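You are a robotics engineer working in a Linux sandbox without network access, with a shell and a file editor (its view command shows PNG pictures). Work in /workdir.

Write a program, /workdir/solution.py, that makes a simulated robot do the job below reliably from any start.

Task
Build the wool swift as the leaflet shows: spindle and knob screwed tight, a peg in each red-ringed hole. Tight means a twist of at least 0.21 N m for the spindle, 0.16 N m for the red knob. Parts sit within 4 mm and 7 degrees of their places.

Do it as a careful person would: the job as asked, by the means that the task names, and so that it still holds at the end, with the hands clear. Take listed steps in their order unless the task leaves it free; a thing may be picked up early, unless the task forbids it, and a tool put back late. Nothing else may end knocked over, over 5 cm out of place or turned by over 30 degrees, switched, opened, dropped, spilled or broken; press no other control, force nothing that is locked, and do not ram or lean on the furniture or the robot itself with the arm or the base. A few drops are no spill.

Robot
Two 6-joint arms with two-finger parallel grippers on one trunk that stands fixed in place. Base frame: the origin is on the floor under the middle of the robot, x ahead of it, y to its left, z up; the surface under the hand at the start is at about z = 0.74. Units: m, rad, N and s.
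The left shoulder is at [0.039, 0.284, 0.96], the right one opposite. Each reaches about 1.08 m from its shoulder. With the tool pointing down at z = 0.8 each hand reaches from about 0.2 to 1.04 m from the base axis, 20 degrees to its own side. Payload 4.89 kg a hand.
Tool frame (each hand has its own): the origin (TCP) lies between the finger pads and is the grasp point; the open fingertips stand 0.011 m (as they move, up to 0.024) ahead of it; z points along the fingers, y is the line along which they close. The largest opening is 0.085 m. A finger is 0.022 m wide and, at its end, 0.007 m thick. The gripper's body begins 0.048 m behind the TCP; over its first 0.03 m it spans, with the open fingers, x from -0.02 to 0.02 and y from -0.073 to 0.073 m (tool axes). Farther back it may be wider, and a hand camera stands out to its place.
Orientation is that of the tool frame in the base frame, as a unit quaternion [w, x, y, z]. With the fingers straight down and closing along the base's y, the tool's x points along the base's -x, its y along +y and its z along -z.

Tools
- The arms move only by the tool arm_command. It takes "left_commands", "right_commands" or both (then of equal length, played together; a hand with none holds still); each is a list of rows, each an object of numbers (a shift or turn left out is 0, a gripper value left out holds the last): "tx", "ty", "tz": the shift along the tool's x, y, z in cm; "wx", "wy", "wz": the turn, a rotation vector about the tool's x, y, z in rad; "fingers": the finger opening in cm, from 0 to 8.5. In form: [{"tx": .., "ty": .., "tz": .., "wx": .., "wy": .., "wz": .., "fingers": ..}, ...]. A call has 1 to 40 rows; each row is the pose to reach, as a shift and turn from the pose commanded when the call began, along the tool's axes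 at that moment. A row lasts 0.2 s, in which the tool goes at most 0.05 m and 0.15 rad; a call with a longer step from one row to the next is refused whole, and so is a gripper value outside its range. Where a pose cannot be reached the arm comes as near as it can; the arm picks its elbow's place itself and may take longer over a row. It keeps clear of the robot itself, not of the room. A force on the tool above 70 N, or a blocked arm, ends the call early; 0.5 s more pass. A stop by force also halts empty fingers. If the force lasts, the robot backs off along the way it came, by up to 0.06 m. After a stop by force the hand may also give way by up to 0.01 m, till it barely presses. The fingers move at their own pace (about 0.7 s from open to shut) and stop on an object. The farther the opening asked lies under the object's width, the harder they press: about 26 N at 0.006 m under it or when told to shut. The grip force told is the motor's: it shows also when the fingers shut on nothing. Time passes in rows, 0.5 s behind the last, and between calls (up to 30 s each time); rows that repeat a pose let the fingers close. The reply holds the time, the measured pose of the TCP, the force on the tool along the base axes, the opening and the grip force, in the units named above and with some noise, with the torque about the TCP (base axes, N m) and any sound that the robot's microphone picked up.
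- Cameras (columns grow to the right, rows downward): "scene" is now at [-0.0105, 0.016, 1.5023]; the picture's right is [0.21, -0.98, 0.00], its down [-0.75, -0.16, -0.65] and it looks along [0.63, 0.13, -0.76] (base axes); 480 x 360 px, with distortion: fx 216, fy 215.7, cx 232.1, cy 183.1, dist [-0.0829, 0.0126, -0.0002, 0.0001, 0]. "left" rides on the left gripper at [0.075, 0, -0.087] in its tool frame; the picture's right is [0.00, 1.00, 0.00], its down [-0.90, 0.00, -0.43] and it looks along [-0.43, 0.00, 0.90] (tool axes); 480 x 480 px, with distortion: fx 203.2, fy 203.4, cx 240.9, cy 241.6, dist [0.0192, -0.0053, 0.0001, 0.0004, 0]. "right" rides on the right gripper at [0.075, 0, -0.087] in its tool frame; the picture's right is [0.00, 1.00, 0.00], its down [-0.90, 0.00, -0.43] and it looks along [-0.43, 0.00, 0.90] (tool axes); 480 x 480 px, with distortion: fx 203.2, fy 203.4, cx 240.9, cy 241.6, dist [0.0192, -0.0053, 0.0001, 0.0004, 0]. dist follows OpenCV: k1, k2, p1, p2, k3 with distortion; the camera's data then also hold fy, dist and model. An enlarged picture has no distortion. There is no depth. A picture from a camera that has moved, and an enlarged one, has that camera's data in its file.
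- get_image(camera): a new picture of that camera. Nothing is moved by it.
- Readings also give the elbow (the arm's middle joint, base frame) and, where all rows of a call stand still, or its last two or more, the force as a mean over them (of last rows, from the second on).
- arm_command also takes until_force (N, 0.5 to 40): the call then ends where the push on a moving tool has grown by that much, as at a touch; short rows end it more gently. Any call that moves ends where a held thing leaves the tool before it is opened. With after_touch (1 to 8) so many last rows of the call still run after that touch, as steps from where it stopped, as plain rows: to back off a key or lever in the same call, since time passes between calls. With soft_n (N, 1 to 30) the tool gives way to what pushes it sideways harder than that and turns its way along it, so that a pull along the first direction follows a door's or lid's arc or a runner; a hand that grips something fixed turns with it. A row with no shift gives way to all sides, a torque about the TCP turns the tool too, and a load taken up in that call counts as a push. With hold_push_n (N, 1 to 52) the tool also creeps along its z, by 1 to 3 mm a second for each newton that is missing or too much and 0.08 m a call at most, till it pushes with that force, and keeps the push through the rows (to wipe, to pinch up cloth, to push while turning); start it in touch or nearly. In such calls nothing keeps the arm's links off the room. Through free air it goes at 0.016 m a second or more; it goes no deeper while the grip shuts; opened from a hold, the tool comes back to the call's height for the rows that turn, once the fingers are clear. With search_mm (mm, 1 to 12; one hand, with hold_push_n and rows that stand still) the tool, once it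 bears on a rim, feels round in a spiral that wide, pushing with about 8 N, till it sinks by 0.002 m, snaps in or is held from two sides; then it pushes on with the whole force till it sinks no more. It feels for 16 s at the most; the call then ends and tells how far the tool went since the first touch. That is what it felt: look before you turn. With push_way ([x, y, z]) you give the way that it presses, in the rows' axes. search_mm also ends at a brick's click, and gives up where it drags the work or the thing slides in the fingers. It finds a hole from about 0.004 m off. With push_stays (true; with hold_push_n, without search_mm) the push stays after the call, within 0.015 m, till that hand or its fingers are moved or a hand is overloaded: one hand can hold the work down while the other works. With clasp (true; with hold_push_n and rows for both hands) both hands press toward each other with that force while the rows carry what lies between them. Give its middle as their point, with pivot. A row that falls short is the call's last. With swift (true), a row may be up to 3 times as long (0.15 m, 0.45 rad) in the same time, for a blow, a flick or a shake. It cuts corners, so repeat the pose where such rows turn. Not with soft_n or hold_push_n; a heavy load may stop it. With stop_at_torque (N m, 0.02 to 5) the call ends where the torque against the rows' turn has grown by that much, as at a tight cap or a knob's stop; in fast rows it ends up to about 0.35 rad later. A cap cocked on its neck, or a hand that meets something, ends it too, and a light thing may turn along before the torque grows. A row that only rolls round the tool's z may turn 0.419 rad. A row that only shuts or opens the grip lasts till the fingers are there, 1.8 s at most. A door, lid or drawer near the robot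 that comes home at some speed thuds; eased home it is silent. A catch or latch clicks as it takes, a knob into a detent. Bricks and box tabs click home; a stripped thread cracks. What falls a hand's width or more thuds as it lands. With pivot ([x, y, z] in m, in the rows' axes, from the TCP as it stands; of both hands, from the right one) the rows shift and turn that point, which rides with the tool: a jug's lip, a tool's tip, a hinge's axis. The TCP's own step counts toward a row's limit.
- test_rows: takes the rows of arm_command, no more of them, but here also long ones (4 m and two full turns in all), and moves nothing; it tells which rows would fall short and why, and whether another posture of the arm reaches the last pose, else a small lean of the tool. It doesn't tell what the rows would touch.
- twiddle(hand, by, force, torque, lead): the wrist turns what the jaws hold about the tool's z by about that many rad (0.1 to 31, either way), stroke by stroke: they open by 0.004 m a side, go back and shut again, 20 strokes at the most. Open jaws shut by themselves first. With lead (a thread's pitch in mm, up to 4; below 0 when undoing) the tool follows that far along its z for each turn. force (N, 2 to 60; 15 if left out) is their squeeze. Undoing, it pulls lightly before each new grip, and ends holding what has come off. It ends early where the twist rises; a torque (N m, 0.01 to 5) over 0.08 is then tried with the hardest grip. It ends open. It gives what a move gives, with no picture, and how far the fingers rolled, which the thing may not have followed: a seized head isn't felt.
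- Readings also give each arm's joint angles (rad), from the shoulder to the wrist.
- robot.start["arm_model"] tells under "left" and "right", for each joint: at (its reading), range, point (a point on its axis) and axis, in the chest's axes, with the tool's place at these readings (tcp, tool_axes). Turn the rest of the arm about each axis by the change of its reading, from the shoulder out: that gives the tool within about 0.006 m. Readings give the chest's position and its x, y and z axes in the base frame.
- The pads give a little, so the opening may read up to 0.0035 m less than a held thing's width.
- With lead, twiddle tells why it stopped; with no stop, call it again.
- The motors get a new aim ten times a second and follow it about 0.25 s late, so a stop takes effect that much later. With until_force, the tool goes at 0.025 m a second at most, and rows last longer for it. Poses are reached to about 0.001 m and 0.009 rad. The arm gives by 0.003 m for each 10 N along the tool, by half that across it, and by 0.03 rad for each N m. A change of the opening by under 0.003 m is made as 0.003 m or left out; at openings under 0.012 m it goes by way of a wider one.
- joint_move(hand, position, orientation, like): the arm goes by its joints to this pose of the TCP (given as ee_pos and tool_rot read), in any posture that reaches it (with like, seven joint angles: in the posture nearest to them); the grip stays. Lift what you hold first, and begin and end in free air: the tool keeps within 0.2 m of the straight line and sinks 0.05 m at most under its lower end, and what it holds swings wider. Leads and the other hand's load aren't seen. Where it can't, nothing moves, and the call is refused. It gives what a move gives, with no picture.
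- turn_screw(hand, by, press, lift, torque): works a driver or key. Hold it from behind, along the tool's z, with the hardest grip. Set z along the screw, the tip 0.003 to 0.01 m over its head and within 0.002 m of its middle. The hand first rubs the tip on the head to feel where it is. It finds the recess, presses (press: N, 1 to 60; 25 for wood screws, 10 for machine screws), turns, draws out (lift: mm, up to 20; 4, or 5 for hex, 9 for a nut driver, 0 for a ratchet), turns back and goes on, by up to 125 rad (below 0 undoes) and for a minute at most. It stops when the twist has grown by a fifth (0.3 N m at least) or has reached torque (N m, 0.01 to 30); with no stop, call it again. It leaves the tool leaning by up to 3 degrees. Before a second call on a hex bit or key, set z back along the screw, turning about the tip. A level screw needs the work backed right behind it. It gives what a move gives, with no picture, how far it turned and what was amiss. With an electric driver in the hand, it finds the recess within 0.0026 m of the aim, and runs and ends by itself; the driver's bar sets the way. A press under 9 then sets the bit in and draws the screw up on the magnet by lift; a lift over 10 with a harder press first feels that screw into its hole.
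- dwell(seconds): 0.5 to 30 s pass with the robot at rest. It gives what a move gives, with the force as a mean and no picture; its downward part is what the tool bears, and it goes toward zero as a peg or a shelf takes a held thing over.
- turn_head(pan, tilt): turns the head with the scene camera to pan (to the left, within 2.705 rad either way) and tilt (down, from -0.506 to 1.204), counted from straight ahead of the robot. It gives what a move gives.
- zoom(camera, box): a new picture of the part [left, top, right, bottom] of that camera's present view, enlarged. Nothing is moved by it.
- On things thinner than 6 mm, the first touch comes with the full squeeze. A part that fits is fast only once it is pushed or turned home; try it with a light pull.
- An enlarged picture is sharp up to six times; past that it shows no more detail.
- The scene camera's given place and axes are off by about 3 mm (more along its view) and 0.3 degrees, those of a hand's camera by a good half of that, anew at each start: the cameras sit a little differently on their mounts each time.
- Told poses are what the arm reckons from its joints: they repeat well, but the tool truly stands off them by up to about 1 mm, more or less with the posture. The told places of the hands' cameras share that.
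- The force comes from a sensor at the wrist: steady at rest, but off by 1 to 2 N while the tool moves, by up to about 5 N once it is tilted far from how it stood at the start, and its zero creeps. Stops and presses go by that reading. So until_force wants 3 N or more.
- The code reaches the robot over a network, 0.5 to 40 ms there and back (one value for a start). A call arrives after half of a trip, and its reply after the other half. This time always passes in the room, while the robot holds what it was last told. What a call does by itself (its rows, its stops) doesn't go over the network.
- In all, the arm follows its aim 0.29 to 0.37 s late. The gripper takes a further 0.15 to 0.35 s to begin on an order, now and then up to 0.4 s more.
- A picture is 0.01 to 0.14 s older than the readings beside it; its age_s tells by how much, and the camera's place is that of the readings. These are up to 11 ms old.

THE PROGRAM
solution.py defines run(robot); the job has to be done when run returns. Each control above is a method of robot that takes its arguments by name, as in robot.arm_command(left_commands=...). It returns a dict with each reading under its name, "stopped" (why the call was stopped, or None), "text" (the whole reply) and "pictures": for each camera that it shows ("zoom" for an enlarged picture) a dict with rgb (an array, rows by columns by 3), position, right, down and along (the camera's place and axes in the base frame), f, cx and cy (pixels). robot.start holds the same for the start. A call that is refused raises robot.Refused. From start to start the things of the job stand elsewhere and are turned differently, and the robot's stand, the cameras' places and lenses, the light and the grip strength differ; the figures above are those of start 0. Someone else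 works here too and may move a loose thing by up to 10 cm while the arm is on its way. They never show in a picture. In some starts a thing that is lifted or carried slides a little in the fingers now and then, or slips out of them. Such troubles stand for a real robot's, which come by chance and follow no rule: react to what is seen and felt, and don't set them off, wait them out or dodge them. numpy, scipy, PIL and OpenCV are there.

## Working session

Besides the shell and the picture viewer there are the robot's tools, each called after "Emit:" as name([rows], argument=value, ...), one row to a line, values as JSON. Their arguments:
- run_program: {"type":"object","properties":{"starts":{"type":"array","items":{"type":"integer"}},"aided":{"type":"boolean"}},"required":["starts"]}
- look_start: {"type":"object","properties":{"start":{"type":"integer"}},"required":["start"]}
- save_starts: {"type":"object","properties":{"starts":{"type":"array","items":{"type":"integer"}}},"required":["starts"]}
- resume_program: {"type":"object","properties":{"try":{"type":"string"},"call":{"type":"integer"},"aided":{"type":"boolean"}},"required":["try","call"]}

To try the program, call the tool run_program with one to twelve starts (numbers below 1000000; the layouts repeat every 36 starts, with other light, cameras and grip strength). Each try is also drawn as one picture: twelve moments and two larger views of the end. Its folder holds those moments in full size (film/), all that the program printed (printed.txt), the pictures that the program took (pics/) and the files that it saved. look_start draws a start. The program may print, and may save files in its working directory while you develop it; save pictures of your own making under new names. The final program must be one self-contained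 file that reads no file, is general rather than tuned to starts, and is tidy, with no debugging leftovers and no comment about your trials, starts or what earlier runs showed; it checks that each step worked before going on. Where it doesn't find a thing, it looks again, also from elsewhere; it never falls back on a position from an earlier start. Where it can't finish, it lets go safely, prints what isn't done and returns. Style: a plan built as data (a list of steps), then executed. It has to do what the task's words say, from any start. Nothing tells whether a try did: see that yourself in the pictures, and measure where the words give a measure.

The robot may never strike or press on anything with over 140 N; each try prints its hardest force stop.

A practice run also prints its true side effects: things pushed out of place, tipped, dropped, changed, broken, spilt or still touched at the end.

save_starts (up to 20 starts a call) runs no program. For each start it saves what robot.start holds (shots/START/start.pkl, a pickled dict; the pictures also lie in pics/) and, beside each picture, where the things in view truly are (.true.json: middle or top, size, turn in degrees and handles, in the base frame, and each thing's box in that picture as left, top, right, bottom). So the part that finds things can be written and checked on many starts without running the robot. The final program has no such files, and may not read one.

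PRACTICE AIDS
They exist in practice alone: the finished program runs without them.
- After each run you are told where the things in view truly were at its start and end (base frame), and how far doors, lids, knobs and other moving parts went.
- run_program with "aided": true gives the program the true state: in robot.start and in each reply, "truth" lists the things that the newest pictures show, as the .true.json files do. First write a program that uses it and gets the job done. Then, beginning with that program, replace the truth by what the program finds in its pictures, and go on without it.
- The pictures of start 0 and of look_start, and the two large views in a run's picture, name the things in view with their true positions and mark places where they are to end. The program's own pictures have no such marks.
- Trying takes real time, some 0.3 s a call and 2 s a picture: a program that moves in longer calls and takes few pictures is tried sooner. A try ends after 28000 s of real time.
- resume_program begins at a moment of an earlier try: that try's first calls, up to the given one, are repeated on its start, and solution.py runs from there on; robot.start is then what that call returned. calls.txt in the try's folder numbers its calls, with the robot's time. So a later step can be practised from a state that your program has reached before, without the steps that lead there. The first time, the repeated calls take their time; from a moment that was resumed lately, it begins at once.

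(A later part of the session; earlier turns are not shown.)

Emit:
run_program(starts=[264,265,266,267,268,269,270,271,272,273,274,275], aided=false)

```text
start 264: the program ran to its end; ended at 1196 s after 359 calls; force stops 0; side effects: none; picture: runs/078_start264/film.png
truly, at the start (base frame, m): lower foot middle [0.836, 0.371, 0.753], turned 178.0 degrees; upper foot middle [0.772, 0.112, 0.753], turned 170.0 degrees; wooden spacer middle [0.681, -0.104, 0.775], turned -75.0 degrees; bearing ring middle [0.636, -0.051, 0.768], turned -75.0 degrees; dark arm middle [0.929, 0.545, 0.749], turned 179.0 degrees; pale arm middle [0.838, 0.659, 0.749], turned 4.0 degrees; brass collar middle [0.604, -0.124, 0.768], turned -75.0 degrees; peg middle [0.84, 0.002, 0.798], turned -75.0 degrees; peg middle [0.855, -0.056, 0.798], turned -75.0 degrees; peg middle [0.786, -0.012, 0.798], turned -75.0 degrees; peg middle [0.802, -0.07, 0.798], turned -75.0 degrees; spindle middle [0.933, 0.269, 0.753], turned -130.0 degrees; red knob middle [0.745, -0.09, 0.776], turned -75.0 degrees; parts board middle [0.717, -0.061, 0.752], turned -75.0 degrees
truly, at the end (base frame, m): lower foot middle [0.54, 0.151, 0.753], turned -136.0 degrees; upper foot middle [0.54, 0.151, 0.753], turned 134.0 degrees; wooden spacer middle [0.539, 0.151, 0.791], turned -75.0 degrees; bearing ring middle [0.539, 0.151, 0.806], turned -78.0 degrees; dark arm middle [0.54, 0.151, 0.82], turned -92.0 degrees; pale arm middle [0.54, 0.151, 0.82], turned -3.0 degrees; peg middle [0.39, 0.158, 0.864], turned -77.0 degrees; peg middle [0.69, 0.144, 0.863], turned -63.0 degrees; peg middle [0.546, 0.301, 0.863], turned -63.0 degrees; peg middle [0.533, 0.001, 0.863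], turned -62.0 degrees; spindle middle [0.54, 0.151, 0.798], turned 109.0 degrees; red knob middle [0.54, 0.151, 0.852], turned -86.0 degrees
Done: find the parts.
Done: make room for the swift.
Done: lay the lower foot, notch up.
Done: check the cameras.
Done: lay the upper foot across it.
Done: stand the spindle in the feet.
Done: screw the spindle tight.
Done: slide on the wooden spacer.
Done: slide on the bearing ring.
Done: slide on the dark arm, notch up.
Done: lay the pale arm across it.
Done: slide on the brass collar.
Done: set the red knob on the spindle.
Done: keep the arms off the feet's ends.
Done: screw the knob tight.
Done: set the arms between the feet.
Done: put in peg 1.
Done: put in peg 2.
Done: put in peg 3.
Done: put in peg 4.
Done: check the arms' angle.
Done: check that all pegs stand.
Done: move the hands clear.

start 265: the program ran to its end; ended at 1109 s after 366 calls; force stops 0; side effects: none; picture: runs/078_start265/film.png
truly, at the start (base frame, m): lower foot middle [0.786, 0.278, 0.753], turned 151.0 degrees; upper foot middle [0.691, 0.044, 0.753], turned -8.0 degrees; wooden spacer middle [0.657, -0.129, 0.775], turned -95.0 degrees; bearing ring middle [0.633, -0.065, 0.768], turned -95.0 degrees; dark arm middle [0.64, 0.54, 0.749], turned -178.0 degrees; pale arm middle [0.747, 0.452, 0.749], turned 176.0 degrees; brass collar middle [0.578, -0.122, 0.768], turned -95.0 degrees; peg middle [0.842, -0.084, 0.798], turned -95.0 degrees; peg middle [0.837, -0.144, 0.798], turned -95.0 degrees; peg middle [0.788, -0.079, 0.798], turned -95.0 degrees; peg middle [0.782, -0.139, 0.798], turned -95.0 degrees; spindle middle [0.569, 0.202, 0.753], turned -54.0 degrees; red knob middle [0.722, -0.138, 0.776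], turned -95.0 degrees; parts board middle [0.705, -0.102, 0.752], turned -95.0 degrees
truly, at the end (base frame, m): lower foot middle [0.446, 0.09, 0.753], turned -136.0 degrees; upper foot middle [0.446, 0.09, 0.753], turned -46.0 degrees; wooden spacer middle [0.446, 0.091, 0.791], turned -87.0 degrees; bearing ring middle [0.446, 0.09, 0.806], turned -97.0 degrees; dark arm middle [0.446, 0.09, 0.82], turned 87.0 degrees; pale arm middle [0.446, 0.09, 0.82], turned 177.0 degrees; brass collar middle [0.446, 0.09, 0.833], turned -79.0 degrees; peg middle [0.296, 0.099, 0.863], turned -63.0 degrees; peg middle [0.595, 0.082, 0.863], turned -78.0 degrees; peg middle [0.454, 0.24, 0.863], turned -79.0 degrees; peg middle [0.437, -0.06, 0.863], turned -63.0 degrees; spindle middle [0.446, 0.09, 0.798], turned 133.0 degrees; red knob middle [0.446, 0.09, 0.852], turned -87.0 degrees; sieve plate middle [0.61, -0.78, 0.752], turned -90.0 degrees; lavender basket middle [0.67, -0.695, 0.775], turned -90.0 degrees; spirit burner middle [0.615, -0.865, 0.762], turned -90.0 degrees
Done: find the parts.
Done: make room for the swift.
Done: lay the lower foot, notch up.
Done: check the cameras.
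Trouble: the upper foot is not seen where it was expected.
Looking for the upper foot.
Done: lay the upper foot across it.
Done: stand the spindle in the feet.
Done: screw the spindle tight.
Done: slide on the wooden spacer.
Done: slide on the bearing ring.
Done: slide on the dark arm, notch up.
Done: lay the pale arm across it.
Done: slide on the brass collar.
Done: set the red knob on the spindle.
Done: keep the arms off the feet's ends.
Done: screw the knob tight.
Done: set the arms between the feet.
Done: put in peg 1.
Done: put in peg 2.
Done: put in peg 3.
Done: put in peg 4.
Done: check the arms' angle.
Done: check that all pegs stand.
Done: move the hands clear.

start 266: the program ran to its end; ended at 1114 s after 360 calls; force stops 0; side effects: none; picture: runs/078_start266/film.png
truly, at the start (base frame, m): lower foot middle [0.717, 0.261, 0.753], turned 166.0 degrees; upper foot middle [0.648, 0.108, 0.753], turned -172.0 degrees; wooden spacer middle [0.672, -0.23, 0.775], turned -83.0 degrees; bearing ring middle [0.635, -0.172, 0.768], turned -83.0 degrees; dark arm middle [0.746, 0.629, 0.749], turned -159.0 degrees; pale arm middle [0.781, 0.368, 0.749], turned -5.0 degrees; brass collar middle [0.593, -0.239, 0.768], turned -83.0 degrees; peg middle [0.844, -0.147, 0.798], turned -83.0 degrees; peg middle [0.851, -0.207, 0.798], turned -83.0 degrees; peg middle [0.789, -0.153, 0.798], turned -83.0 degrees; peg middle [0.796, -0.213, 0.798], turned -83.0 degrees; spindle middle [0.425, -0.016, 0.753], turned 94.0 degrees; red knob middle [0.737, -0.225, 0.776], turned -83.0 degrees; parts board middle [0.713, -0.193, 0.752], turned -83.0 degrees
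truly, at the end (base frame, m): lower foot middle [0.478, 0.168, 0.753], turned -165.0 degrees; upper foot middle [0.478, 0.168, 0.753], turned 105.0 degrees; bearing ring middle [0.478, 0.168, 0.806], turned -92.0 degrees; dark arm middle [0.479, 0.168, 0.82], turned -121.0 degrees; pale arm middle [0.479, 0.168, 0.82], turned -31.0 degrees; peg middle [0.35, 0.245, 0.863], turned -47.0 degrees; peg middle [0.607, 0.091, 0.863], turned -61.0 degrees; peg middle [0.556, 0.296, 0.863], turned -45.0 degrees; peg middle [0.401, 0.04, 0.863], turned -45.0 degrees; spindle middle [0.478, 0.168, 0.798], turned 125.0 degrees; red knob middle [0.478, 0.168, 0.852], turned -99.0 degrees; lavender basket middle [0.62, -0.795, 0.775], turned -90.0 degrees; sieve plate middle [0.56, -0.88, 0.752], turned -90.0 degrees; onion dome middle [0.715, -0.795, 0.775], turned -90.0 degrees
Done: find the parts.
Done: make room for the swift.
Done: lay the lower foot, notch up.
Done: check the cameras.
Done: lay the upper foot across it.
Done: stand the spindle in the feet.
Done: screw the spindle tight.
Done: slide on the wooden spacer.
Done: slide on the bearing ring.
Done: slide on the dark arm, notch up.
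Done: lay the pale arm across it.
Done: slide on the brass collar.
Done: set the red knob on the spindle.
Done: keep the arms off the feet's ends.
Done: screw the knob tight.
Done: set the arms between the feet.
Done: put in peg 1.
Done: put in peg 2.
Done: put in peg 3.
Done: put in peg 4.
Done: check the arms' angle.
Done: check that all pegs stand.
Done: move the hands clear.

start 267: the program ran to its end; ended at 1238 s after 391 calls; force stops 0; side effects: none; picture: runs/078_start267/film.png
truly, at the start (base frame, m): lower foot middle [0.864, 0.263, 0.753], turned 139.0 degrees; upper foot middle [0.652, 0.064, 0.753], turned 155.0 degrees; wooden spacer middle [0.716, -0.145, 0.775], turned -90.0 degrees; bearing ring middle [0.686, -0.083, 0.768], turned -90.0 degrees; dark arm middle [0.859, 0.479, 0.749], turned 1.0 degrees; pale arm middle [0.831, 0.628, 0.749], turned -16.0 degrees; brass collar middle [0.636, -0.145, 0.768], turned -90.0 degrees; peg middle [0.896, -0.083, 0.798], turned -90.0 degrees; peg middle [0.896, -0.143, 0.798], turned -90.0 degrees; peg middle [0.841, -0.083, 0.798], turned -90.0 degrees; peg middle [0.841, -0.143, 0.798], turned -90.0 degrees; spindle middle [0.827, -0.246, 0.753], turned -36.0 degrees; red knob middle [0.781, -0.148, 0.776], turned -90.0 degrees; parts board middle [0.761, -0.113, 0.752], turned -90.0 degrees
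truly, at the end (base frame, m): lower foot middle [0.494, 0.154, 0.753], turned 45.0 degrees; upper foot middle [0.494, 0.154, 0.753], turned 135.0 degrees; wooden spacer middle [0.493, 0.154, 0.791], turned -74.0 degrees; bearing ring middle [0.494, 0.153, 0.806], turned -95.0 degrees; dark arm middle [0.494, 0.153, 0.82], turned -92.0 degrees; pale arm middle [0.494, 0.153, 0.82], turned -2.0 degrees; peg middle [0.644, 0.148, 0.863], turned -62.0 degrees; peg middle [0.344, 0.159, 0.863], turned -47.0 degrees; peg middle [0.488, 0.003, 0.863], turned -78.0 degrees; peg middle [0.5, 0.303, 0.863], turned -32.0 degrees; spindle middle [0.494, 0.154, 0.798], turned 160.0 degrees; red knob middle [0.494, 0.154, 0.852], turned -58.0 degrees; sieve plate middle [0.66, -0.83, 0.752], turned -90.0 degrees; lavender basket middle [0.72, -0.745, 0.775], turned -90.0 degrees
Done: find the parts.
Done: make room for the swift.
Done: lay the lower foot, notch up.
Done: check the cameras.
Done: lay the upper foot across it.
Done: stand the spindle in the feet.
Done: screw the spindle tight.
Done: slide on the wooden spacer.
Done: slide on the bearing ring.
Trouble: the left arm was stopped on its way: stopped in row 6 (left hand): the held thing left the tool; the commanded pose is now the measured one.
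Looking for the dark arm.
Done: slide on the dark arm, notch up.
Done: lay the pale arm across it.
Done: slide on the brass collar.
Done: set the red knob on the spindle.
Done: keep the arms off the feet's ends.
Done: screw the knob tight.
Done: set the arms between the feet.
Done: put in peg 1.
Done: put in peg 2.
Done: put in peg 3.
Done: put in peg 4.
Done: check the arms' angle.
Done: check that all pegs stand.
Done: move the hands clear.

start 268: the program ran to its end; ended at 1195 s after 376 calls; force stops 0; side effects: none; picture: runs/078_start268/film.png
truly, at the start (base frame, m): lower foot middle [0.85, 0.0, 0.753], turned -85.0 degrees; upper foot middle [0.516, 0.034, 0.753], turned 6.0 degrees; wooden spacer middle [0.714, -0.315, 0.775], turned -79.0 degrees; bearing ring middle [0.673, -0.26, 0.768], turned -79.0 degrees; dark arm middle [0.686, 0.355, 0.749], turned 11.0 degrees; pale arm middle [0.727, 0.52, 0.749], turned -2.0 degrees; brass collar middle [0.636, -0.33, 0.768], turned -79.0 degrees; peg middle [0.88, -0.221, 0.798], turned -79.0 degrees; peg middle [0.891, -0.28, 0.798], turned -79.0 degrees; peg middle [0.826, -0.231, 0.798], turned -79.0 degrees; peg middle [0.837, -0.29, 0.798], turned -79.0 degrees; spindle middle [0.927, -0.099, 0.753], turned -127.0 degrees; red knob middle [0.779, -0.306, 0.776], turned -79.0 degrees; parts board middle [0.753, -0.275, 0.752], turned -79.0 degrees
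truly, at the end (base frame, m): lower foot middle [0.546, 0.111, 0.753], turned -1.0 degrees; upper foot middle [0.546, 0.111, 0.753], turned -90.0 degrees; wooden spacer middle [0.546, 0.111, 0.791], turned -123.0 degrees; bearing ring middle [0.546, 0.111, 0.806], turned -71.0 degrees; dark arm middle [0.546, 0.11, 0.82], turned 44.0 degrees; pale arm middle [0.546, 0.111, 0.82], turned -45.0 degrees; brass collar middle [0.546, 0.111, 0.833], turned -46.0 degrees; peg middle [0.441, 0.217, 0.863], turned -55.0 degrees; peg middle [0.651, 0.004, 0.863], turned -76.0 degrees; peg middle [0.653, 0.216, 0.863], turned -61.0 degrees; peg middle [0.439, 0.006, 0.863], turned -46.0 degrees; spindle middle [0.546, 0.111, 0.798], turned 38.0 degrees; red knob middle [0.546, 0.111, 0.852], turned -89.0 degrees; lavender basket middle [0.67, -0.845, 0.775], turned -90.0 degrees
Done: find the parts.
Done: make room for the swift.
Done: lay the lower foot, notch up.
Done: check the cameras.
Done: lay the upper foot across it.
Done: stand the spindle in the feet.
Done: screw the spindle tight.
Trouble: the spacer is not seen where it was expected.
Looking for the spacer.
Done: slide on the wooden spacer.
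Done: slide on the bearing ring.
Done: slide on the dark arm, notch up.
Done: lay the pale arm across it.
Done: slide on the brass collar.
Done: set the red knob on the spindle.
Done: keep the arms off the feet's ends.
Done: screw the knob tight.
Done: set the arms between the feet.
Done: put in peg 1.
Done: put in peg 2.
Done: put in peg 3.
Done: put in peg 4.
Done: check the arms' angle.
Done: check that all pegs stand.
Done: move the hands clear.

start 269: the program ran to its end; ended at 1203 s after 398 calls; force stops 0; side effects: none; picture: runs/078_start269/film.png
truly, at the start (base frame, m): lower foot middle [0.92, 0.222, 0.753], turned 3.0 degrees; upper foot middle [0.562, 0.197, 0.753], turned -116.0 degrees; wooden spacer middle [0.594, -0.138, 0.775], turned -85.0 degrees; bearing ring middle [0.559, -0.079, 0.768], turned -85.0 degrees; dark arm middle [0.666, 0.419, 0.749], turned 0.0 degrees; pale arm middle [0.734, 0.618, 0.749], turned -6.0 degrees; brass collar middle [0.514, -0.144, 0.768], turned -85.0 degrees; peg middle [0.768, -0.061, 0.798], turned -85.0 degrees; peg middle [0.773, -0.121, 0.798], turned -85.0 degrees; peg middle [0.713, -0.066, 0.798], turned -85.0 degrees; peg middle [0.718, -0.126, 0.798], turned -85.0 degrees; spindle middle [0.629, -0.3, 0.753], turned 24.0 degrees; red knob middle [0.659, -0.136, 0.776], turned -85.0 degrees; parts board middle [0.636, -0.102, 0.752], turned -85.0 degrees; leaflet middle [0.943, -0.137, 0.873], turned -93.0 degrees
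truly, at the end (base frame, m): lower foot middle [0.468, 0.195, 0.753], turned -105.0 degrees; upper foot middle [0.467, 0.196, 0.753], turned 165.0 degrees; wooden spacer middle [0.468, 0.195, 0.791], turned -68.0 degrees; bearing ring middle [0.467, 0.196, 0.806], turned -81.0 degrees; dark arm middle [0.468, 0.195, 0.82], turned -61.0 degrees; pale arm middle [0.468, 0.195, 0.82], turned 29.0 degrees; brass collar middle [0.468, 0.195, 0.833], turned -75.0 degrees; peg middle [0.336, 0.123, 0.863], turned -91.0 degrees; peg middle [0.599, 0.267, 0.863], turned -46.0 degrees; peg middle [0.394, 0.326, 0.863], turned -61.0 degrees; peg middle [0.541, 0.064, 0.863], turned -46.0 degrees; red knob middle [0.468, 0.195, 0.852], turned -83.0 degrees; lavender basket middle [0.67, -0.745, 0.775], turned -90.0 degrees; sieve plate middle [0.61, -0.83, 0.752], turned -90.0 degrees
Done: find the parts.
Done: make room for the swift.
Done: lay the lower foot, notch up.
Done: check the cameras.
Done: lay the upper foot across it.
Done: stand the spindle in the feet.
Done: screw the spindle tight.
Done: slide on the wooden spacer.
Done: slide on the bearing ring.
Done: slide on the dark arm, notch up.
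Done: lay the pale arm across it.
Done: slide on the brass collar.
Done: set the red knob on the spindle.
Done: keep the arms off the feet's ends.
Done: screw the knob tight.
Done: set the arms between the feet.
Done: put in peg 1.
Done: put in peg 2.
Done: put in peg 3.
Done: put in peg 4.
Done: check the arms' angle.
Done: check that all pegs stand.
Done: move the hands clear.

start 270: the program ran to its end; ended at 1110 s after 356 calls; force stops 0; side effects: none; picture: runs/078_start270/film.png
truly, at the start (base frame, m): lower foot middle [0.784, 0.024, 0.753], turned -94.0 degrees; upper foot middle [0.49, 0.1, 0.753], turned 58.0 degrees; wooden spacer middle [0.588, -0.313, 0.775], turned -98.0 degrees; bearing ring middle [0.567, -0.247, 0.768], turned -98.0 degrees; dark arm middle [0.726, 0.304, 0.749], turned 0.0 degrees; pale arm middle [0.611, 0.499, 0.749], turned -25.0 degrees; brass collar middle [0.508, -0.301, 0.768], turned -98.0 degrees; peg middle [0.775, -0.277, 0.798], turned -98.0 degrees; peg middle [0.766, -0.336, 0.798], turned -98.0 degrees; peg middle [0.72, -0.269, 0.798], turned -98.0 degrees; peg middle [0.712, -0.328, 0.798], turned -98.0 degrees; spindle middle [0.665, -0.074, 0.753], turned 3.0 degrees; red knob middle [0.652, -0.325, 0.776], turned -98.0 degrees; parts board middle [0.637, -0.287, 0.752], turned -98.0 degrees
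truly, at the end (base frame, m): lower foot middle [0.579, 0.072, 0.753], turned 59.0 degrees; upper foot middle [0.579, 0.072, 0.753], turned -31.0 degrees; wooden spacer middle [0.578, 0.072, 0.791], turned -72.0 degrees; bearing ring middle [0.579, 0.073, 0.806], turned -80.0 degrees; dark arm middle [0.579, 0.072, 0.82], turned -78.0 degrees; pale arm middle [0.579, 0.072, 0.82], turned 12.0 degrees; brass collar middle [0.579, 0.072, 0.833], turned -62.0 degrees; peg middle [0.432, 0.041, 0.863], turned -79.0 degrees; peg middle [0.726, 0.104, 0.863], turned -63.0 degrees; peg middle [0.548, 0.219, 0.863], turned -64.0 degrees; peg middle [0.61, -0.074, 0.863], turned -79.0 degrees; spindle middle [0.579, 0.072, 0.798], turned -124.0 degrees; red knob middle [0.579, 0.072, 0.852], turned -73.0 degrees; lavender basket middle [0.62, -0.895, 0.775], turned -90.0 degrees
Done: find the parts.
Done: make room for the swift.
Done: lay the lower foot, notch up.
Done: check the cameras.
Done: lay the upper foot across it.
Done: stand the spindle in the feet.
Done: screw the spindle tight.
Done: slide on the wooden spacer.
Done: slide on the bearing ring.
Done: slide on the dark arm, notch up.
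Done: lay the pale arm across it.
Done: slide on the brass collar.
Done: set the red knob on the spindle.
Done: keep the arms off the feet's ends.
Done: screw the knob tight.
Done: set the arms between the feet.
Done: put in peg 1.
Done: put in peg 2.
Done: put in peg 3.
Done: put in peg 4.
Done: check the arms' angle.
Done: check that all pegs stand.
Done: move the hands clear.

start 271: the program ran to its end; ended at 1076 s after 349 calls; force stops 0; side effects: none; picture: runs/078_start271/film.png
truly, at the start (base frame, m): lower foot middle [0.629, 0.184, 0.753], turned 51.0 degrees; upper foot middle [0.711, -0.01, 0.753], turned -1.0 degrees; wooden spacer middle [0.606, -0.158, 0.775], turned -94.0 degrees; bearing ring middle [0.58, -0.094, 0.768], turned -94.0 degrees; dark arm middle [0.664, 0.586, 0.749], turned -25.0 degrees; pale arm middle [0.775, 0.363, 0.749], turned -175.0 degrees; brass collar middle [0.526, -0.153, 0.768], turned -94.0 degrees; peg middle [0.789, -0.108, 0.798], turned -94.0 degrees; peg middle [0.786, -0.168, 0.798], turned -94.0 degrees; peg middle [0.735, -0.104, 0.798], turned -94.0 degrees; peg middle [0.731, -0.164, 0.798], turned -94.0 degrees; spindle middle [0.841, 0.127, 0.753], turned 100.0 degrees; red knob middle [0.671, -0.165, 0.776], turned -94.0 degrees; parts board middle [0.653, -0.129, 0.752], turned -94.0 degrees
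truly, at the end (base frame, m): lower foot middle [0.52, 0.132, 0.753], turned -1.0 degrees; upper foot middle [0.52, 0.132, 0.753], turned -90.0 degrees; wooden spacer middle [0.52, 0.132, 0.791], turned -95.0 degrees; bearing ring middle [0.52, 0.132, 0.806], turned -84.0 degrees; dark arm middle [0.52, 0.132, 0.82], turned 43.0 degrees; pale arm middle [0.521, 0.132, 0.82], turned 134.0 degrees; peg middle [0.624, 0.023, 0.862], turned -76.0 degrees; peg middle [0.417, 0.24, 0.864], turned -61.0 degrees; peg middle [0.411, 0.029, 0.863], turned -77.0 degrees; peg middle [0.63, 0.235, 0.863], turned -47.0 degrees; spindle middle [0.52, 0.132, 0.798], turned 167.0 degrees; red knob middle [0.52, 0.132, 0.852], turned -115.0 degrees; lavender basket middle [0.62, -0.745, 0.775], turned -90.0 degrees; sieve plate middle [0.56, -0.83, 0.752], turned -90.0 degrees; onion dome middle [0.715, -0.745, 0.775], turned -90.0 degrees; spirit burner middle [0.565, -0.915, 0.762], turned -90.0 degrees
Done: find the parts.
Done: make room for the swift.
Done: lay the lower foot, notch up.
Done: check the cameras.
Done: lay the upper foot across it.
Done: stand the spindle in the feet.
Done: screw the spindle tight.
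Done: slide on the wooden spacer.
Done: slide on the bearing ring.
Done: slide on the dark arm, notch up.
Done: lay the pale arm across it.
Done: slide on the brass collar.
Done: set the red knob on the spindle.
Done: keep the arms off the feet's ends.
Done: screw the knob tight.
Done: set the arms between the feet.
Done: put in peg 1.
Done: put in peg 2.
Done: put in peg 3.
Done: put in peg 4.
Done: check the arms' angle.
Done: check that all pegs stand.
Done: move the hands clear.

start 272: the program ran to its end; ended at 1111 s after 344 calls; force stops 0; side effects: none; picture: runs/078_start272/film.png
truly, at the start (base frame, m): lower foot middle [0.609, 0.365, 0.753], turned -117.0 degrees; upper foot middle [0.481, 0.072, 0.753], turned 29.0 degrees; wooden spacer middle [0.627, -0.179, 0.775], turned -92.0 degrees; bearing ring middle [0.599, -0.116, 0.768], turned -92.0 degrees; dark arm middle [0.832, 0.302, 0.749], turned -90.0 degrees; pale arm middle [0.685, 0.634, 0.749], turned 7.0 degrees; brass collar middle [0.547, -0.176, 0.768], turned -92.0 degrees; peg middle [0.809, -0.125, 0.798], turned -92.0 degrees; peg middle [0.807, -0.185, 0.798], turned -92.0 degrees; peg middle [0.754, -0.123, 0.798], turned -92.0 degrees; peg middle [0.752, -0.183, 0.798], turned -92.0 degrees; spindle middle [0.711, 0.123, 0.753], turned 174.0 degrees; red knob middle [0.691, -0.185, 0.776], turned -92.0 degrees; parts board middle [0.673, -0.149, 0.752], turned -92.0 degrees
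truly, at the end (base frame, m): lower foot middle [0.463, 0.169, 0.753], turned -150.0 degrees; upper foot middle [0.463, 0.169, 0.753], turned -60.0 degrees; wooden spacer middle [0.463, 0.169, 0.791], turned -71.0 degrees; bearing ring middle [0.463, 0.169, 0.806], turned -80.0 degrees; dark arm middle [0.463, 0.169, 0.82], turned 73.0 degrees; pale arm middle [0.463, 0.169, 0.82], turned -16.0 degrees; brass collar middle [0.463, 0.169, 0.833], turned -45.0 degrees; peg middle [0.607, 0.127, 0.863], turned -76.0 degrees; peg middle [0.319, 0.211, 0.863], turned -46.0 degrees; peg middle [0.42, 0.025, 0.863], turned -76.0 degrees; peg middle [0.506, 0.313, 0.863], turned -47.0 degrees; spindle middle [0.463, 0.169, 0.798], turned -146.0 degrees; red knob middle [0.463, 0.169, 0.852], turned -70.0 degrees; lavender basket middle [0.62, -0.745, 0.775], turned -90.0 degrees; sieve plate middle [0.56, -0.83, 0.752], turned -90.0 degrees; onion dome middle [0.715, -0.745, 0.775], turned -90.0 degrees
Done: find the parts.
Done: make room for the swift.
Done: lay the lower foot, notch up.
Done: check the cameras.
Done: lay the upper foot across it.
Done: stand the spindle in the feet.
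Done: screw the spindle tight.
Done: slide on the wooden spacer.
Done: slide on the bearing ring.
Done: slide on the dark arm, notch up.
Done: lay the pale arm across it.
Done: slide on the brass collar.
Done: set the red knob on the spindle.
Done: keep the arms off the feet's ends.
Done: screw the knob tight.
Done: set the arms between the feet.
Done: put in peg 1.
Done: put in peg 2.
Done: put in peg 3.
Done: put in peg 4.
Done: check the arms' angle.
Done: check that all pegs stand.
Done: move the hands clear.

start 273: the program ran to its end; ended at 1094 s after 356 calls; force stops 0; side effects: none; picture: runs/078_start273/film.png
truly, at the start (base frame, m): lower foot middle [0.826, 0.21, 0.753], turned 161.0 degrees; upper foot middle [0.782, 0.0, 0.753], turned 8.0 degrees; wooden spacer middle [0.751, -0.192, 0.775], turned -109.0 degrees; bearing ring middle [0.742, -0.124, 0.768], turned -109.0 degrees; dark arm middle [0.868, 0.469, 0.749], turned 147.0 degrees; pale arm middle [0.691, 0.645, 0.749], turned 175.0 degrees; brass collar middle [0.675, -0.167, 0.768], turned -109.0 degrees; peg middle [0.941, -0.191, 0.798], turned -109.0 degrees; peg middle [0.922, -0.248, 0.798], turned -109.0 degrees; peg middle [0.889, -0.174, 0.798], turned -109.0 degrees; peg middle [0.87, -0.23, 0.798], turned -109.0 degrees; spindle middle [0.612, 0.19, 0.752], turned 61.0 degrees; red knob middle [0.811, -0.216, 0.776], turned -109.0 degrees; parts board middle [0.804, -0.176, 0.752], turned -109.0 degrees
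truly, at the end (base frame, m): lower foot middle [0.556, 0.069, 0.753], turned -151.0 degrees; upper foot middle [0.556, 0.069, 0.753], turned -60.0 degrees; wooden spacer middle [0.556, 0.068, 0.791], turned -125.0 degrees; bearing ring middle [0.556, 0.069, 0.806], turned -104.0 degrees; dark arm middle [0.556, 0.068, 0.82], turned 74.0 degrees; pale arm middle [0.556, 0.069, 0.82], turned 164.0 degrees; brass collar middle [0.556, 0.069, 0.833], turned -77.0 degrees; peg middle [0.412, 0.11, 0.863], turned -75.0 degrees; peg middle [0.7, 0.027, 0.863], turned -105.0 degrees; peg middle [0.598, 0.212, 0.863], turned -76.0 degrees; peg middle [0.514, -0.076, 0.863], turned -92.0 degrees; spindle middle [0.556, 0.069, 0.798], turned 101.0 degrees; red knob middle [0.556, 0.069, 0.852], turned -160.0 degrees
Done: find the parts.
Done: make room for the swift.
Done: lay the lower foot, notch up.
Done: check the cameras.
Done: lay the upper foot across it.
Done: stand the spindle in the feet.
Done: screw the spindle tight.
Done: slide on the wooden spacer.
Done: slide on the bearing ring.
Done: slide on the dark arm, notch up.
Done: lay the pale arm across it.
Done: slide on the brass collar.
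Trouble: the knob is not seen where it was expected.
Looking for the knob.
Done: set the red knob on the spindle.
Done: keep the arms off the feet's ends.
Done: screw the knob tight.
Done: set the arms between the feet.
Done: put in peg 1.
Done: put in peg 2.
Done: put in peg 3.
Done: put in peg 4.
Done: check the arms' angle.
Done: check that all pegs stand.
Done: move the hands clear.

start 274: the program ran to its end; ended at 1067 s after 352 calls; force stops 0; side effects: none; picture: runs/078_start274/film.png
truly, at the start (base frame, m): lower foot middle [0.907, 0.356, 0.753], turned 125.0 degrees; upper foot middle [0.768, 0.169, 0.753], turned 87.0 degrees; wooden spacer middle [0.76, -0.162, 0.775], turned -90.0 degrees; bearing ring middle [0.73, -0.1, 0.768], turned -90.0 degrees; dark arm middle [0.81, 0.532, 0.749], turned 0.0 degrees; pale arm middle [0.809, 0.653, 0.749], turned -164.0 degrees; brass collar middle [0.68, -0.162, 0.768], turned -90.0 degrees; peg middle [0.94, -0.1, 0.798], turned -90.0 degrees; peg middle [0.94, -0.16, 0.798], turned -90.0 degrees; peg middle [0.885, -0.1, 0.798], turned -90.0 degrees; peg middle [0.885, -0.16, 0.798], turned -90.0 degrees; spindle middle [0.662, -0.245, 0.753], turned -99.0 degrees; red knob middle [0.825, -0.165, 0.776], turned -90.0 degrees; parts board middle [0.805, -0.13, 0.752], turned -90.0 degrees
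truly, at the end (base frame, m): lower foot middle [0.532, 0.091, 0.753], turned -135.0 degrees; upper foot middle [0.532, 0.091, 0.753], turned -45.0 degrees; wooden spacer middle [0.532, 0.091, 0.791], turned -120.0 degrees; bearing ring middle [0.532, 0.091, 0.806], turned -88.0 degrees; dark arm middle [0.532, 0.091, 0.82], turned -91.0 degrees; pale arm middle [0.532, 0.091, 0.82], turned 180.0 degrees; peg middle [0.382, 0.091, 0.863], turned -59.0 degrees; peg middle [0.682, 0.091, 0.863], turned -76.0 degrees; peg middle [0.533, 0.241, 0.863], turned -59.0 degrees; peg middle [0.53, -0.059, 0.863], turned -61.0 degrees; red knob middle [0.532, 0.091, 0.852], turned -121.0 degrees; sieve plate middle [0.66, -0.83, 0.752], turned -90.0 degrees; lavender basket middle [0.72, -0.745, 0.775], turned -90.0 degrees
Done: find the parts.
Done: make room for the swift.
Done: lay the lower foot, notch up.
Done: check the cameras.
Done: lay the upper foot across it.
Done: stand the spindle in the feet.
Done: screw the spindle tight.
Done: slide on the wooden spacer.
Done: slide on the bearing ring.
Done: slide on the dark arm, notch up.
Done: lay the pale arm across it.
Done: slide on the brass collar.
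Done: set the red knob on the spindle.
Done: keep the arms off the feet's ends.
Done: screw the knob tight.
Done: set the arms between the feet.
Done: put in peg 1.
Done: put in peg 2.
Done: put in peg 3.
Done: put in peg 4.
Done: check the arms' angle.
Done: check that all pegs stand.
Done: move the hands clear.

start 275: the program ran to its end; ended at 1039 s after 343 calls; force stops 0; side effects: none; picture: runs/078_start275/film.png
truly, at the start (base frame, m): lower foot middle [0.883, 0.15, 0.753], turned 68.0 degrees; upper foot middle [0.695, -0.02, 0.753], turned 93.0 degrees; wooden spacer middle [0.633, -0.293, 0.775], turned -107.0 degrees; bearing ring middle [0.621, -0.225, 0.768], turned -107.0 degrees; dark arm middle [0.753, 0.397, 0.749], turned -5.0 degrees; pale arm middle [0.778, 0.546, 0.749], turned 173.0 degrees; brass collar middle [0.556, -0.271, 0.768], turned -107.0 degrees; peg middle [0.823, -0.285, 0.798], turned -107.0 degrees; peg middle [0.806, -0.343, 0.798], turned -107.0 degrees; peg middle [0.77, -0.27, 0.798], turned -107.0 degrees; peg middle [0.753, -0.327, 0.798], turned -107.0 degrees; spindle middle [0.871, -0.081, 0.753], turned -177.0 degrees; red knob middle [0.694, -0.315, 0.776], turned -107.0 degrees; parts board middle [0.685, -0.276, 0.752], turned -107.0 degrees
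truly, at the end (base frame, m): lower foot middle [0.587, 0.031, 0.753], turned -92.0 degrees; upper foot middle [0.586, 0.032, 0.753], turned 178.0 degrees; wooden spacer middle [0.586, 0.031, 0.791], turned -88.0 degrees; bearing ring middle [0.587, 0.032, 0.806], turned -97.0 degrees; dark arm middle [0.586, 0.031, 0.82], turned -48.0 degrees; pale arm middle [0.586, 0.031, 0.82], turned -138.0 degrees; brass collar middle [0.586, 0.031, 0.833], turned -78.0 degrees; peg middle [0.475, -0.07, 0.863], turned -78.0 degrees; peg middle [0.697, 0.132, 0.864], turned -77.0 degrees; peg middle [0.486, 0.143, 0.863], turned -62.0 degrees; peg middle [0.687, -0.08, 0.863], turned -92.0 degrees; red knob middle [0.587, 0.031, 0.852], turned -88.0 degrees
Done: find the parts.
Done: make room for the swift.
Done: lay the lower foot, notch up.
Done: check the cameras.
Done: lay the upper foot across it.
Done: stand the spindle in the feet.
Done: screw the spindle tight.
Done: slide on the wooden spacer.
Done: slide on the bearing ring.
Done: slide on the dark arm, notch up.
Done: lay the pale arm across it.
Done: slide on the brass collar.
Done: set the red knob on the spindle.
Done: keep the arms off the feet's ends.
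Done: screw the knob tight.
Done: set the arms between the feet.
Done: put in peg 1.
Done: put in peg 2.
Done: put in peg 3.
Done: put in peg 4.
Done: check the arms' angle.
Done: check that all pegs stand.
Done: move the hands clear.
```

```bash
cd /workdir && cat dev/ends2.py; python3 dev/ends2.py /tmp/m2.png 078; ls runs/078_start264; ls runs/078_start264/film
```

```text
import sys,glob
from PIL import Image,ImageDraw
ims=[]
for d in sorted(glob.glob(f'/workdir/runs/{sys.argv[2]}_start*')):
    im=Image.open(sorted(glob.glob(d+'/film/*.png'))[-1]).convert('RGB'); w,h=im.size
    im=im.crop((int(w*0.27),int(h*0.2),int(w*0.8),int(h*0.8))); im=im.resize((360,int(360*im.height/im.width)),Image.LANCZOS)
    ImageDraw.Draw(im).text((4,4),d.split('_')[-1],fill=(255,0,0)); ims.append(im)
M=Image.new('RGB',(360*4,ims[0].height*((len(ims)+3)//4)))
for k,i in enumerate(ims): M.paste(i,((k%4)*360,(k//4)*i.height))
M.save(sys.argv[1])
calls.txt
film
film.png
pics
printed.txt
solution.py
00_0s.png
01_58s.png
02_85s.png
03_118s.png
04_156s.png
05_206s.png
06_246s.png
07_491s.png
08_608s.png
09_749s.png
10_975s.png
11_1196s.png
```

```bash
cd /workdir && for d in runs/078_*; do echo $d; grep -iE "thud|crack|fell|left the tool" $d/calls.txt | cut -c1-200; done; head -5 runs/078_start264/calls.txt | cut -c1-300; grep -n "def screw" -A62 solution.py
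```

```text
runs/078_start264
runs/078_start265
runs/078_start266
runs/078_start267
runs/078_start268
runs/078_start269
runs/078_start270
runs/078_start271
runs/078_start272
runs/078_start273
runs/078_start274
runs/078_start275
1 4.8 s arm_command
2 7.7 s arm_command
3 7.7 s zoom
4 7.7 s zoom
5 11.1 s arm_command
2194:    def screw(self, name, seat, how):
2195-        """Screws a part down and tightens it, while the other hand holds the feet."""
2196-        part, is_tight = self.bench[name], False
2197-        self.steady()
2198-        for _ in range(4):
2199-            self.clasp_to_turn(part, seat, how.spin_hold, how.underside, TILTS[:1])
2200-            is_down = self.spin_down(part, seat)
2201-            self.let_go(self.right)
2202-            if is_down:
2203-                tilts = TILTS[:1] if how.tight_hold is how.spin_hold else TILTS[:5]
2204-                self.clasp_to_turn(part, seat, how.tight_hold, how.underside, tilts)
2205-                is_tight = self.tighten(part, how.twist)
2206-                self.let_go(self.right)
2207-            if is_tight:
2208-                part.pose = self.seat_pose(seat)
2209-                return self.let_go(self.holder)
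2210-        raise Trouble(f"the {name} does not get tight")
2211-
2212-    def align(self, seat):
2213-        """Turns the swift's arms back to their angle over the feet, if they have spun."""
2214-        self.swing(lengthwise(self.seat_pose(seat)), np.pi, 3 * DEG)
2215-
2216-    def inspect(self, seats):
2217-        """Makes sure that parts which nothing holds down are all still in their seats."""
2218-        for name, seat in seats.items():
2219-            self.look_in(self.bench[name], seat)
2220-        missing = [name for name in seats if not self.bench[name].built]
2221-        if missing:
2222-            raise Trouble(f"out of place: {', '.join(missing)}")
2223-
2224-    def withdraw(self):
2225-        for arm in self.arms:
2226-            self.park(arm)
2227-
2228-
2229-# ---------------------------------------------------------------- the plan
2230-
2231-@dataclass(eq=False)
2232-class Step:
2233-    """What is to be done and by which skill, whether it may change places with the like steps after it,
2234-    and which earlier steps are to be done again if it fails."""
2235-    words: str
2236-    skill: object
2237-    arguments: tuple = ()
2238-    in_any_order: bool = False
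2239-    redo: tuple = ()
2240-
2241-
2242-def fitting(words, name, seat, in_any_order=False):
2243-    return Step(words, Builder.fit, (name, seat), in_any_order)
2244-
2245-
2246-BASE = ("upper foot", "spindle")
2247-CROSS = ("dark arm", "spindle")
2248-SPINDLE_SEAT = Seat("upper foot", (0, 0, 20), 0, 13.5, 7.5, ("lower foot",))
2249-ARM_SEAT = Seat("lower foot", (0, 0, 67), 45, 40, 0, BASE)
2250-KNOB_SEAT = Seat("pale arm", (0, 0, 32), 0, 3.7, 7.7, CROSS)
2251-SPINDLE_SCREWING = Screwing(Hold(30, 8, 12), Hold(1.5, 32, 12), -6, 0.21)
2252-KNOB_SCREWING = Screwing(KNOB.holds[0], KNOB.holds[0], -12.5, 0.16)
2253-PEG_SEATS = {"peg 1": Seat("dark arm", (RED_RING, 0, 9), 0, 15), "peg 2": Seat("dark arm", (-RED_RING, 0, 9), 0, 15),
2254-             "peg 3": Seat("pale arm", (RED_RING, 0, 9), 0, 15), "peg 4": Seat("pale arm", (-RED_RING, 0, 9), 0, 15)}
2255-PEGGING = (*(fitting(f"put in {name}", name, seat, in_any_order=True) for name, seat in PEG_SEATS.items()),
2256-           Step("check the arms' angle", Builder.align, (ARM_SEAT,)))
```

View /tmp/m2.png

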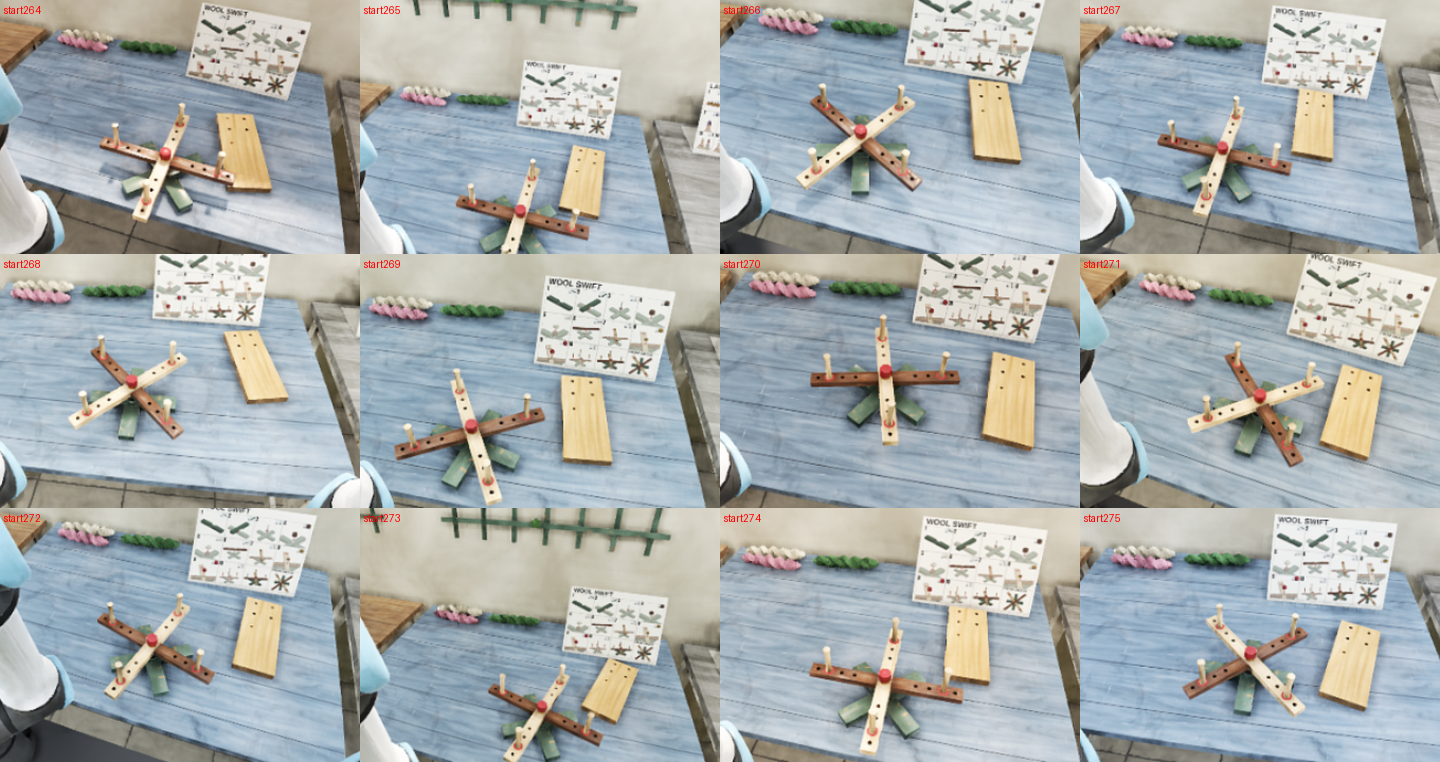

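```bash
cd /workdir && grep -n "def tighten" -A32 solution.py; for d in runs/077_* runs/078_*; do echo "$d: $(grep -c '^Done' $d/printed.txt) done; $(grep -vE '^Done|^Looking' $d/printed.txt | cut -c1-110 | tr '\n' '|')"; cmp -s $d/solution.py solution.py || echo DIFFERENT; done
```

```text
2089:    def tighten(self, part, twist):
2090-        """Turns the gripped part in small steps until it resists with well over the twist, or the stroke ends.
2091-        Tells whether it took the twist."""
2092-        arm, centre = self.right, part.pose[:3, 3]
2093-        start, felt, taken = arm.aim, 0.0, 0.0
2094-        for angle in spread(0, STROKE, 3 * DEG)[1:]:
2095-            arm.play([turned_about(start, centre, -Z * angle)])
2096-            before, felt = felt, arm.moment(centre) - arm.rest_moment
2097-            taken = max(taken, min(before, felt))
2098-            if taken > twist + TWIST_MARGIN:
2099-                break
2100-        return taken > twist + TWIST_MARGIN / 3
2101-
2102-    def lay_aside(self, arm):
2103-        """Sets the held part down at a free place; a peg goes back into its hole in the board."""
2104-        part = arm.held
2105-        part.pose = arm.load
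2106-        rise = self.bench.top_near(part.pose, part) + 0.015 - part.skin()[:, 2].min()
2107-        arm.move(raised(arm.aim, max(rise, 0.01)), step=0.006)
2108-        if part.kind is not PEG:
2109-            return self.lay(arm, self.planner.aside(arm))
2110-        seat = Seat("parts board", ON_BOARD[part.name][1], 0, 15)
2111-        goal = self.planner.release_at(arm, self.seat_pose(seat))[1]
2112-        if goal is None:
2113-            raise Trouble(f"there is no room to put the {part.name} back")
2114-        self.insert(arm, seat, goal)
2115-        self.let_go(arm)
2116-
2117-    def free(self, arm):
2118-        """Empties a hand. Its part is laid aside or, failing that, lowered gently onto what is under it."""
2119-        part = arm.held
2120-        if part and arm.is_loaded and succeeds(self.lay_aside, arm):
2121-            return
runs/077_start251: 23 done; Trouble: the left arm was stopped on its way: stopped in row 6 (left hand): the held thing left the tool; the |
runs/077_start252: 23 done; Trouble: the left arm was stopped on its way: stopped in row 6 (left hand): the held thing left the tool; the |
runs/077_start253: 23 done; 
runs/077_start254: 23 done; Trouble: the left arm was stopped on its way: stopped in row 5 (left hand): the held thing left the tool; the |
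runs/077_start255: 23 done; 
runs/077_start257: 23 done; 
runs/077_start258: 23 done; 
runs/077_start259: 23 done; Trouble: the left arm was stopped on its way: stopped in row 5 (left hand): the held thing left the tool; the |
runs/077_start260: 23 done; 
runs/077_start261: 23 done; 
runs/077_start262: 23 done; Trouble: the left arm was stopped on its way: stopped in row 7 (left hand): the held thing left the tool; the |Trouble: the left arm was stopped on its way: stopped in row 9 (left hand): the held thing left the tool; the |Trouble: the left arm was stopped on its way: stopped in row 4 (left hand): the held thing left the tool; the |
runs/077_start263: 23 done; Trouble: the spindle does not go in.|Trouble: the right arm was stopped on its way: stopped in row 17 (right hand): the held thing left the tool; t|Trouble: the spacer does not sit in its place.|
runs/078_start264: 23 done; 
runs/078_start265: 23 done; Trouble: the upper foot is not seen where it was expected.|
runs/078_start266: 23 done; 
runs/078_start267: 23 done; Trouble: the left arm was stopped on its way: stopped in row 6 (left hand): the held thing left the tool; the |
runs/078_start268: 23 done; Trouble: the spacer is not seen where it was expected.|
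runs/078_start269: 23 done; 
runs/078_start270: 23 done; 
runs/078_start271: 23 done; 
runs/078_start272: 23 done; 
runs/078_start273: 23 done; Trouble: the knob is not seen where it was expected.|
runs/078_start274: 23 done; 
runs/078_start275: 23 done; 
```

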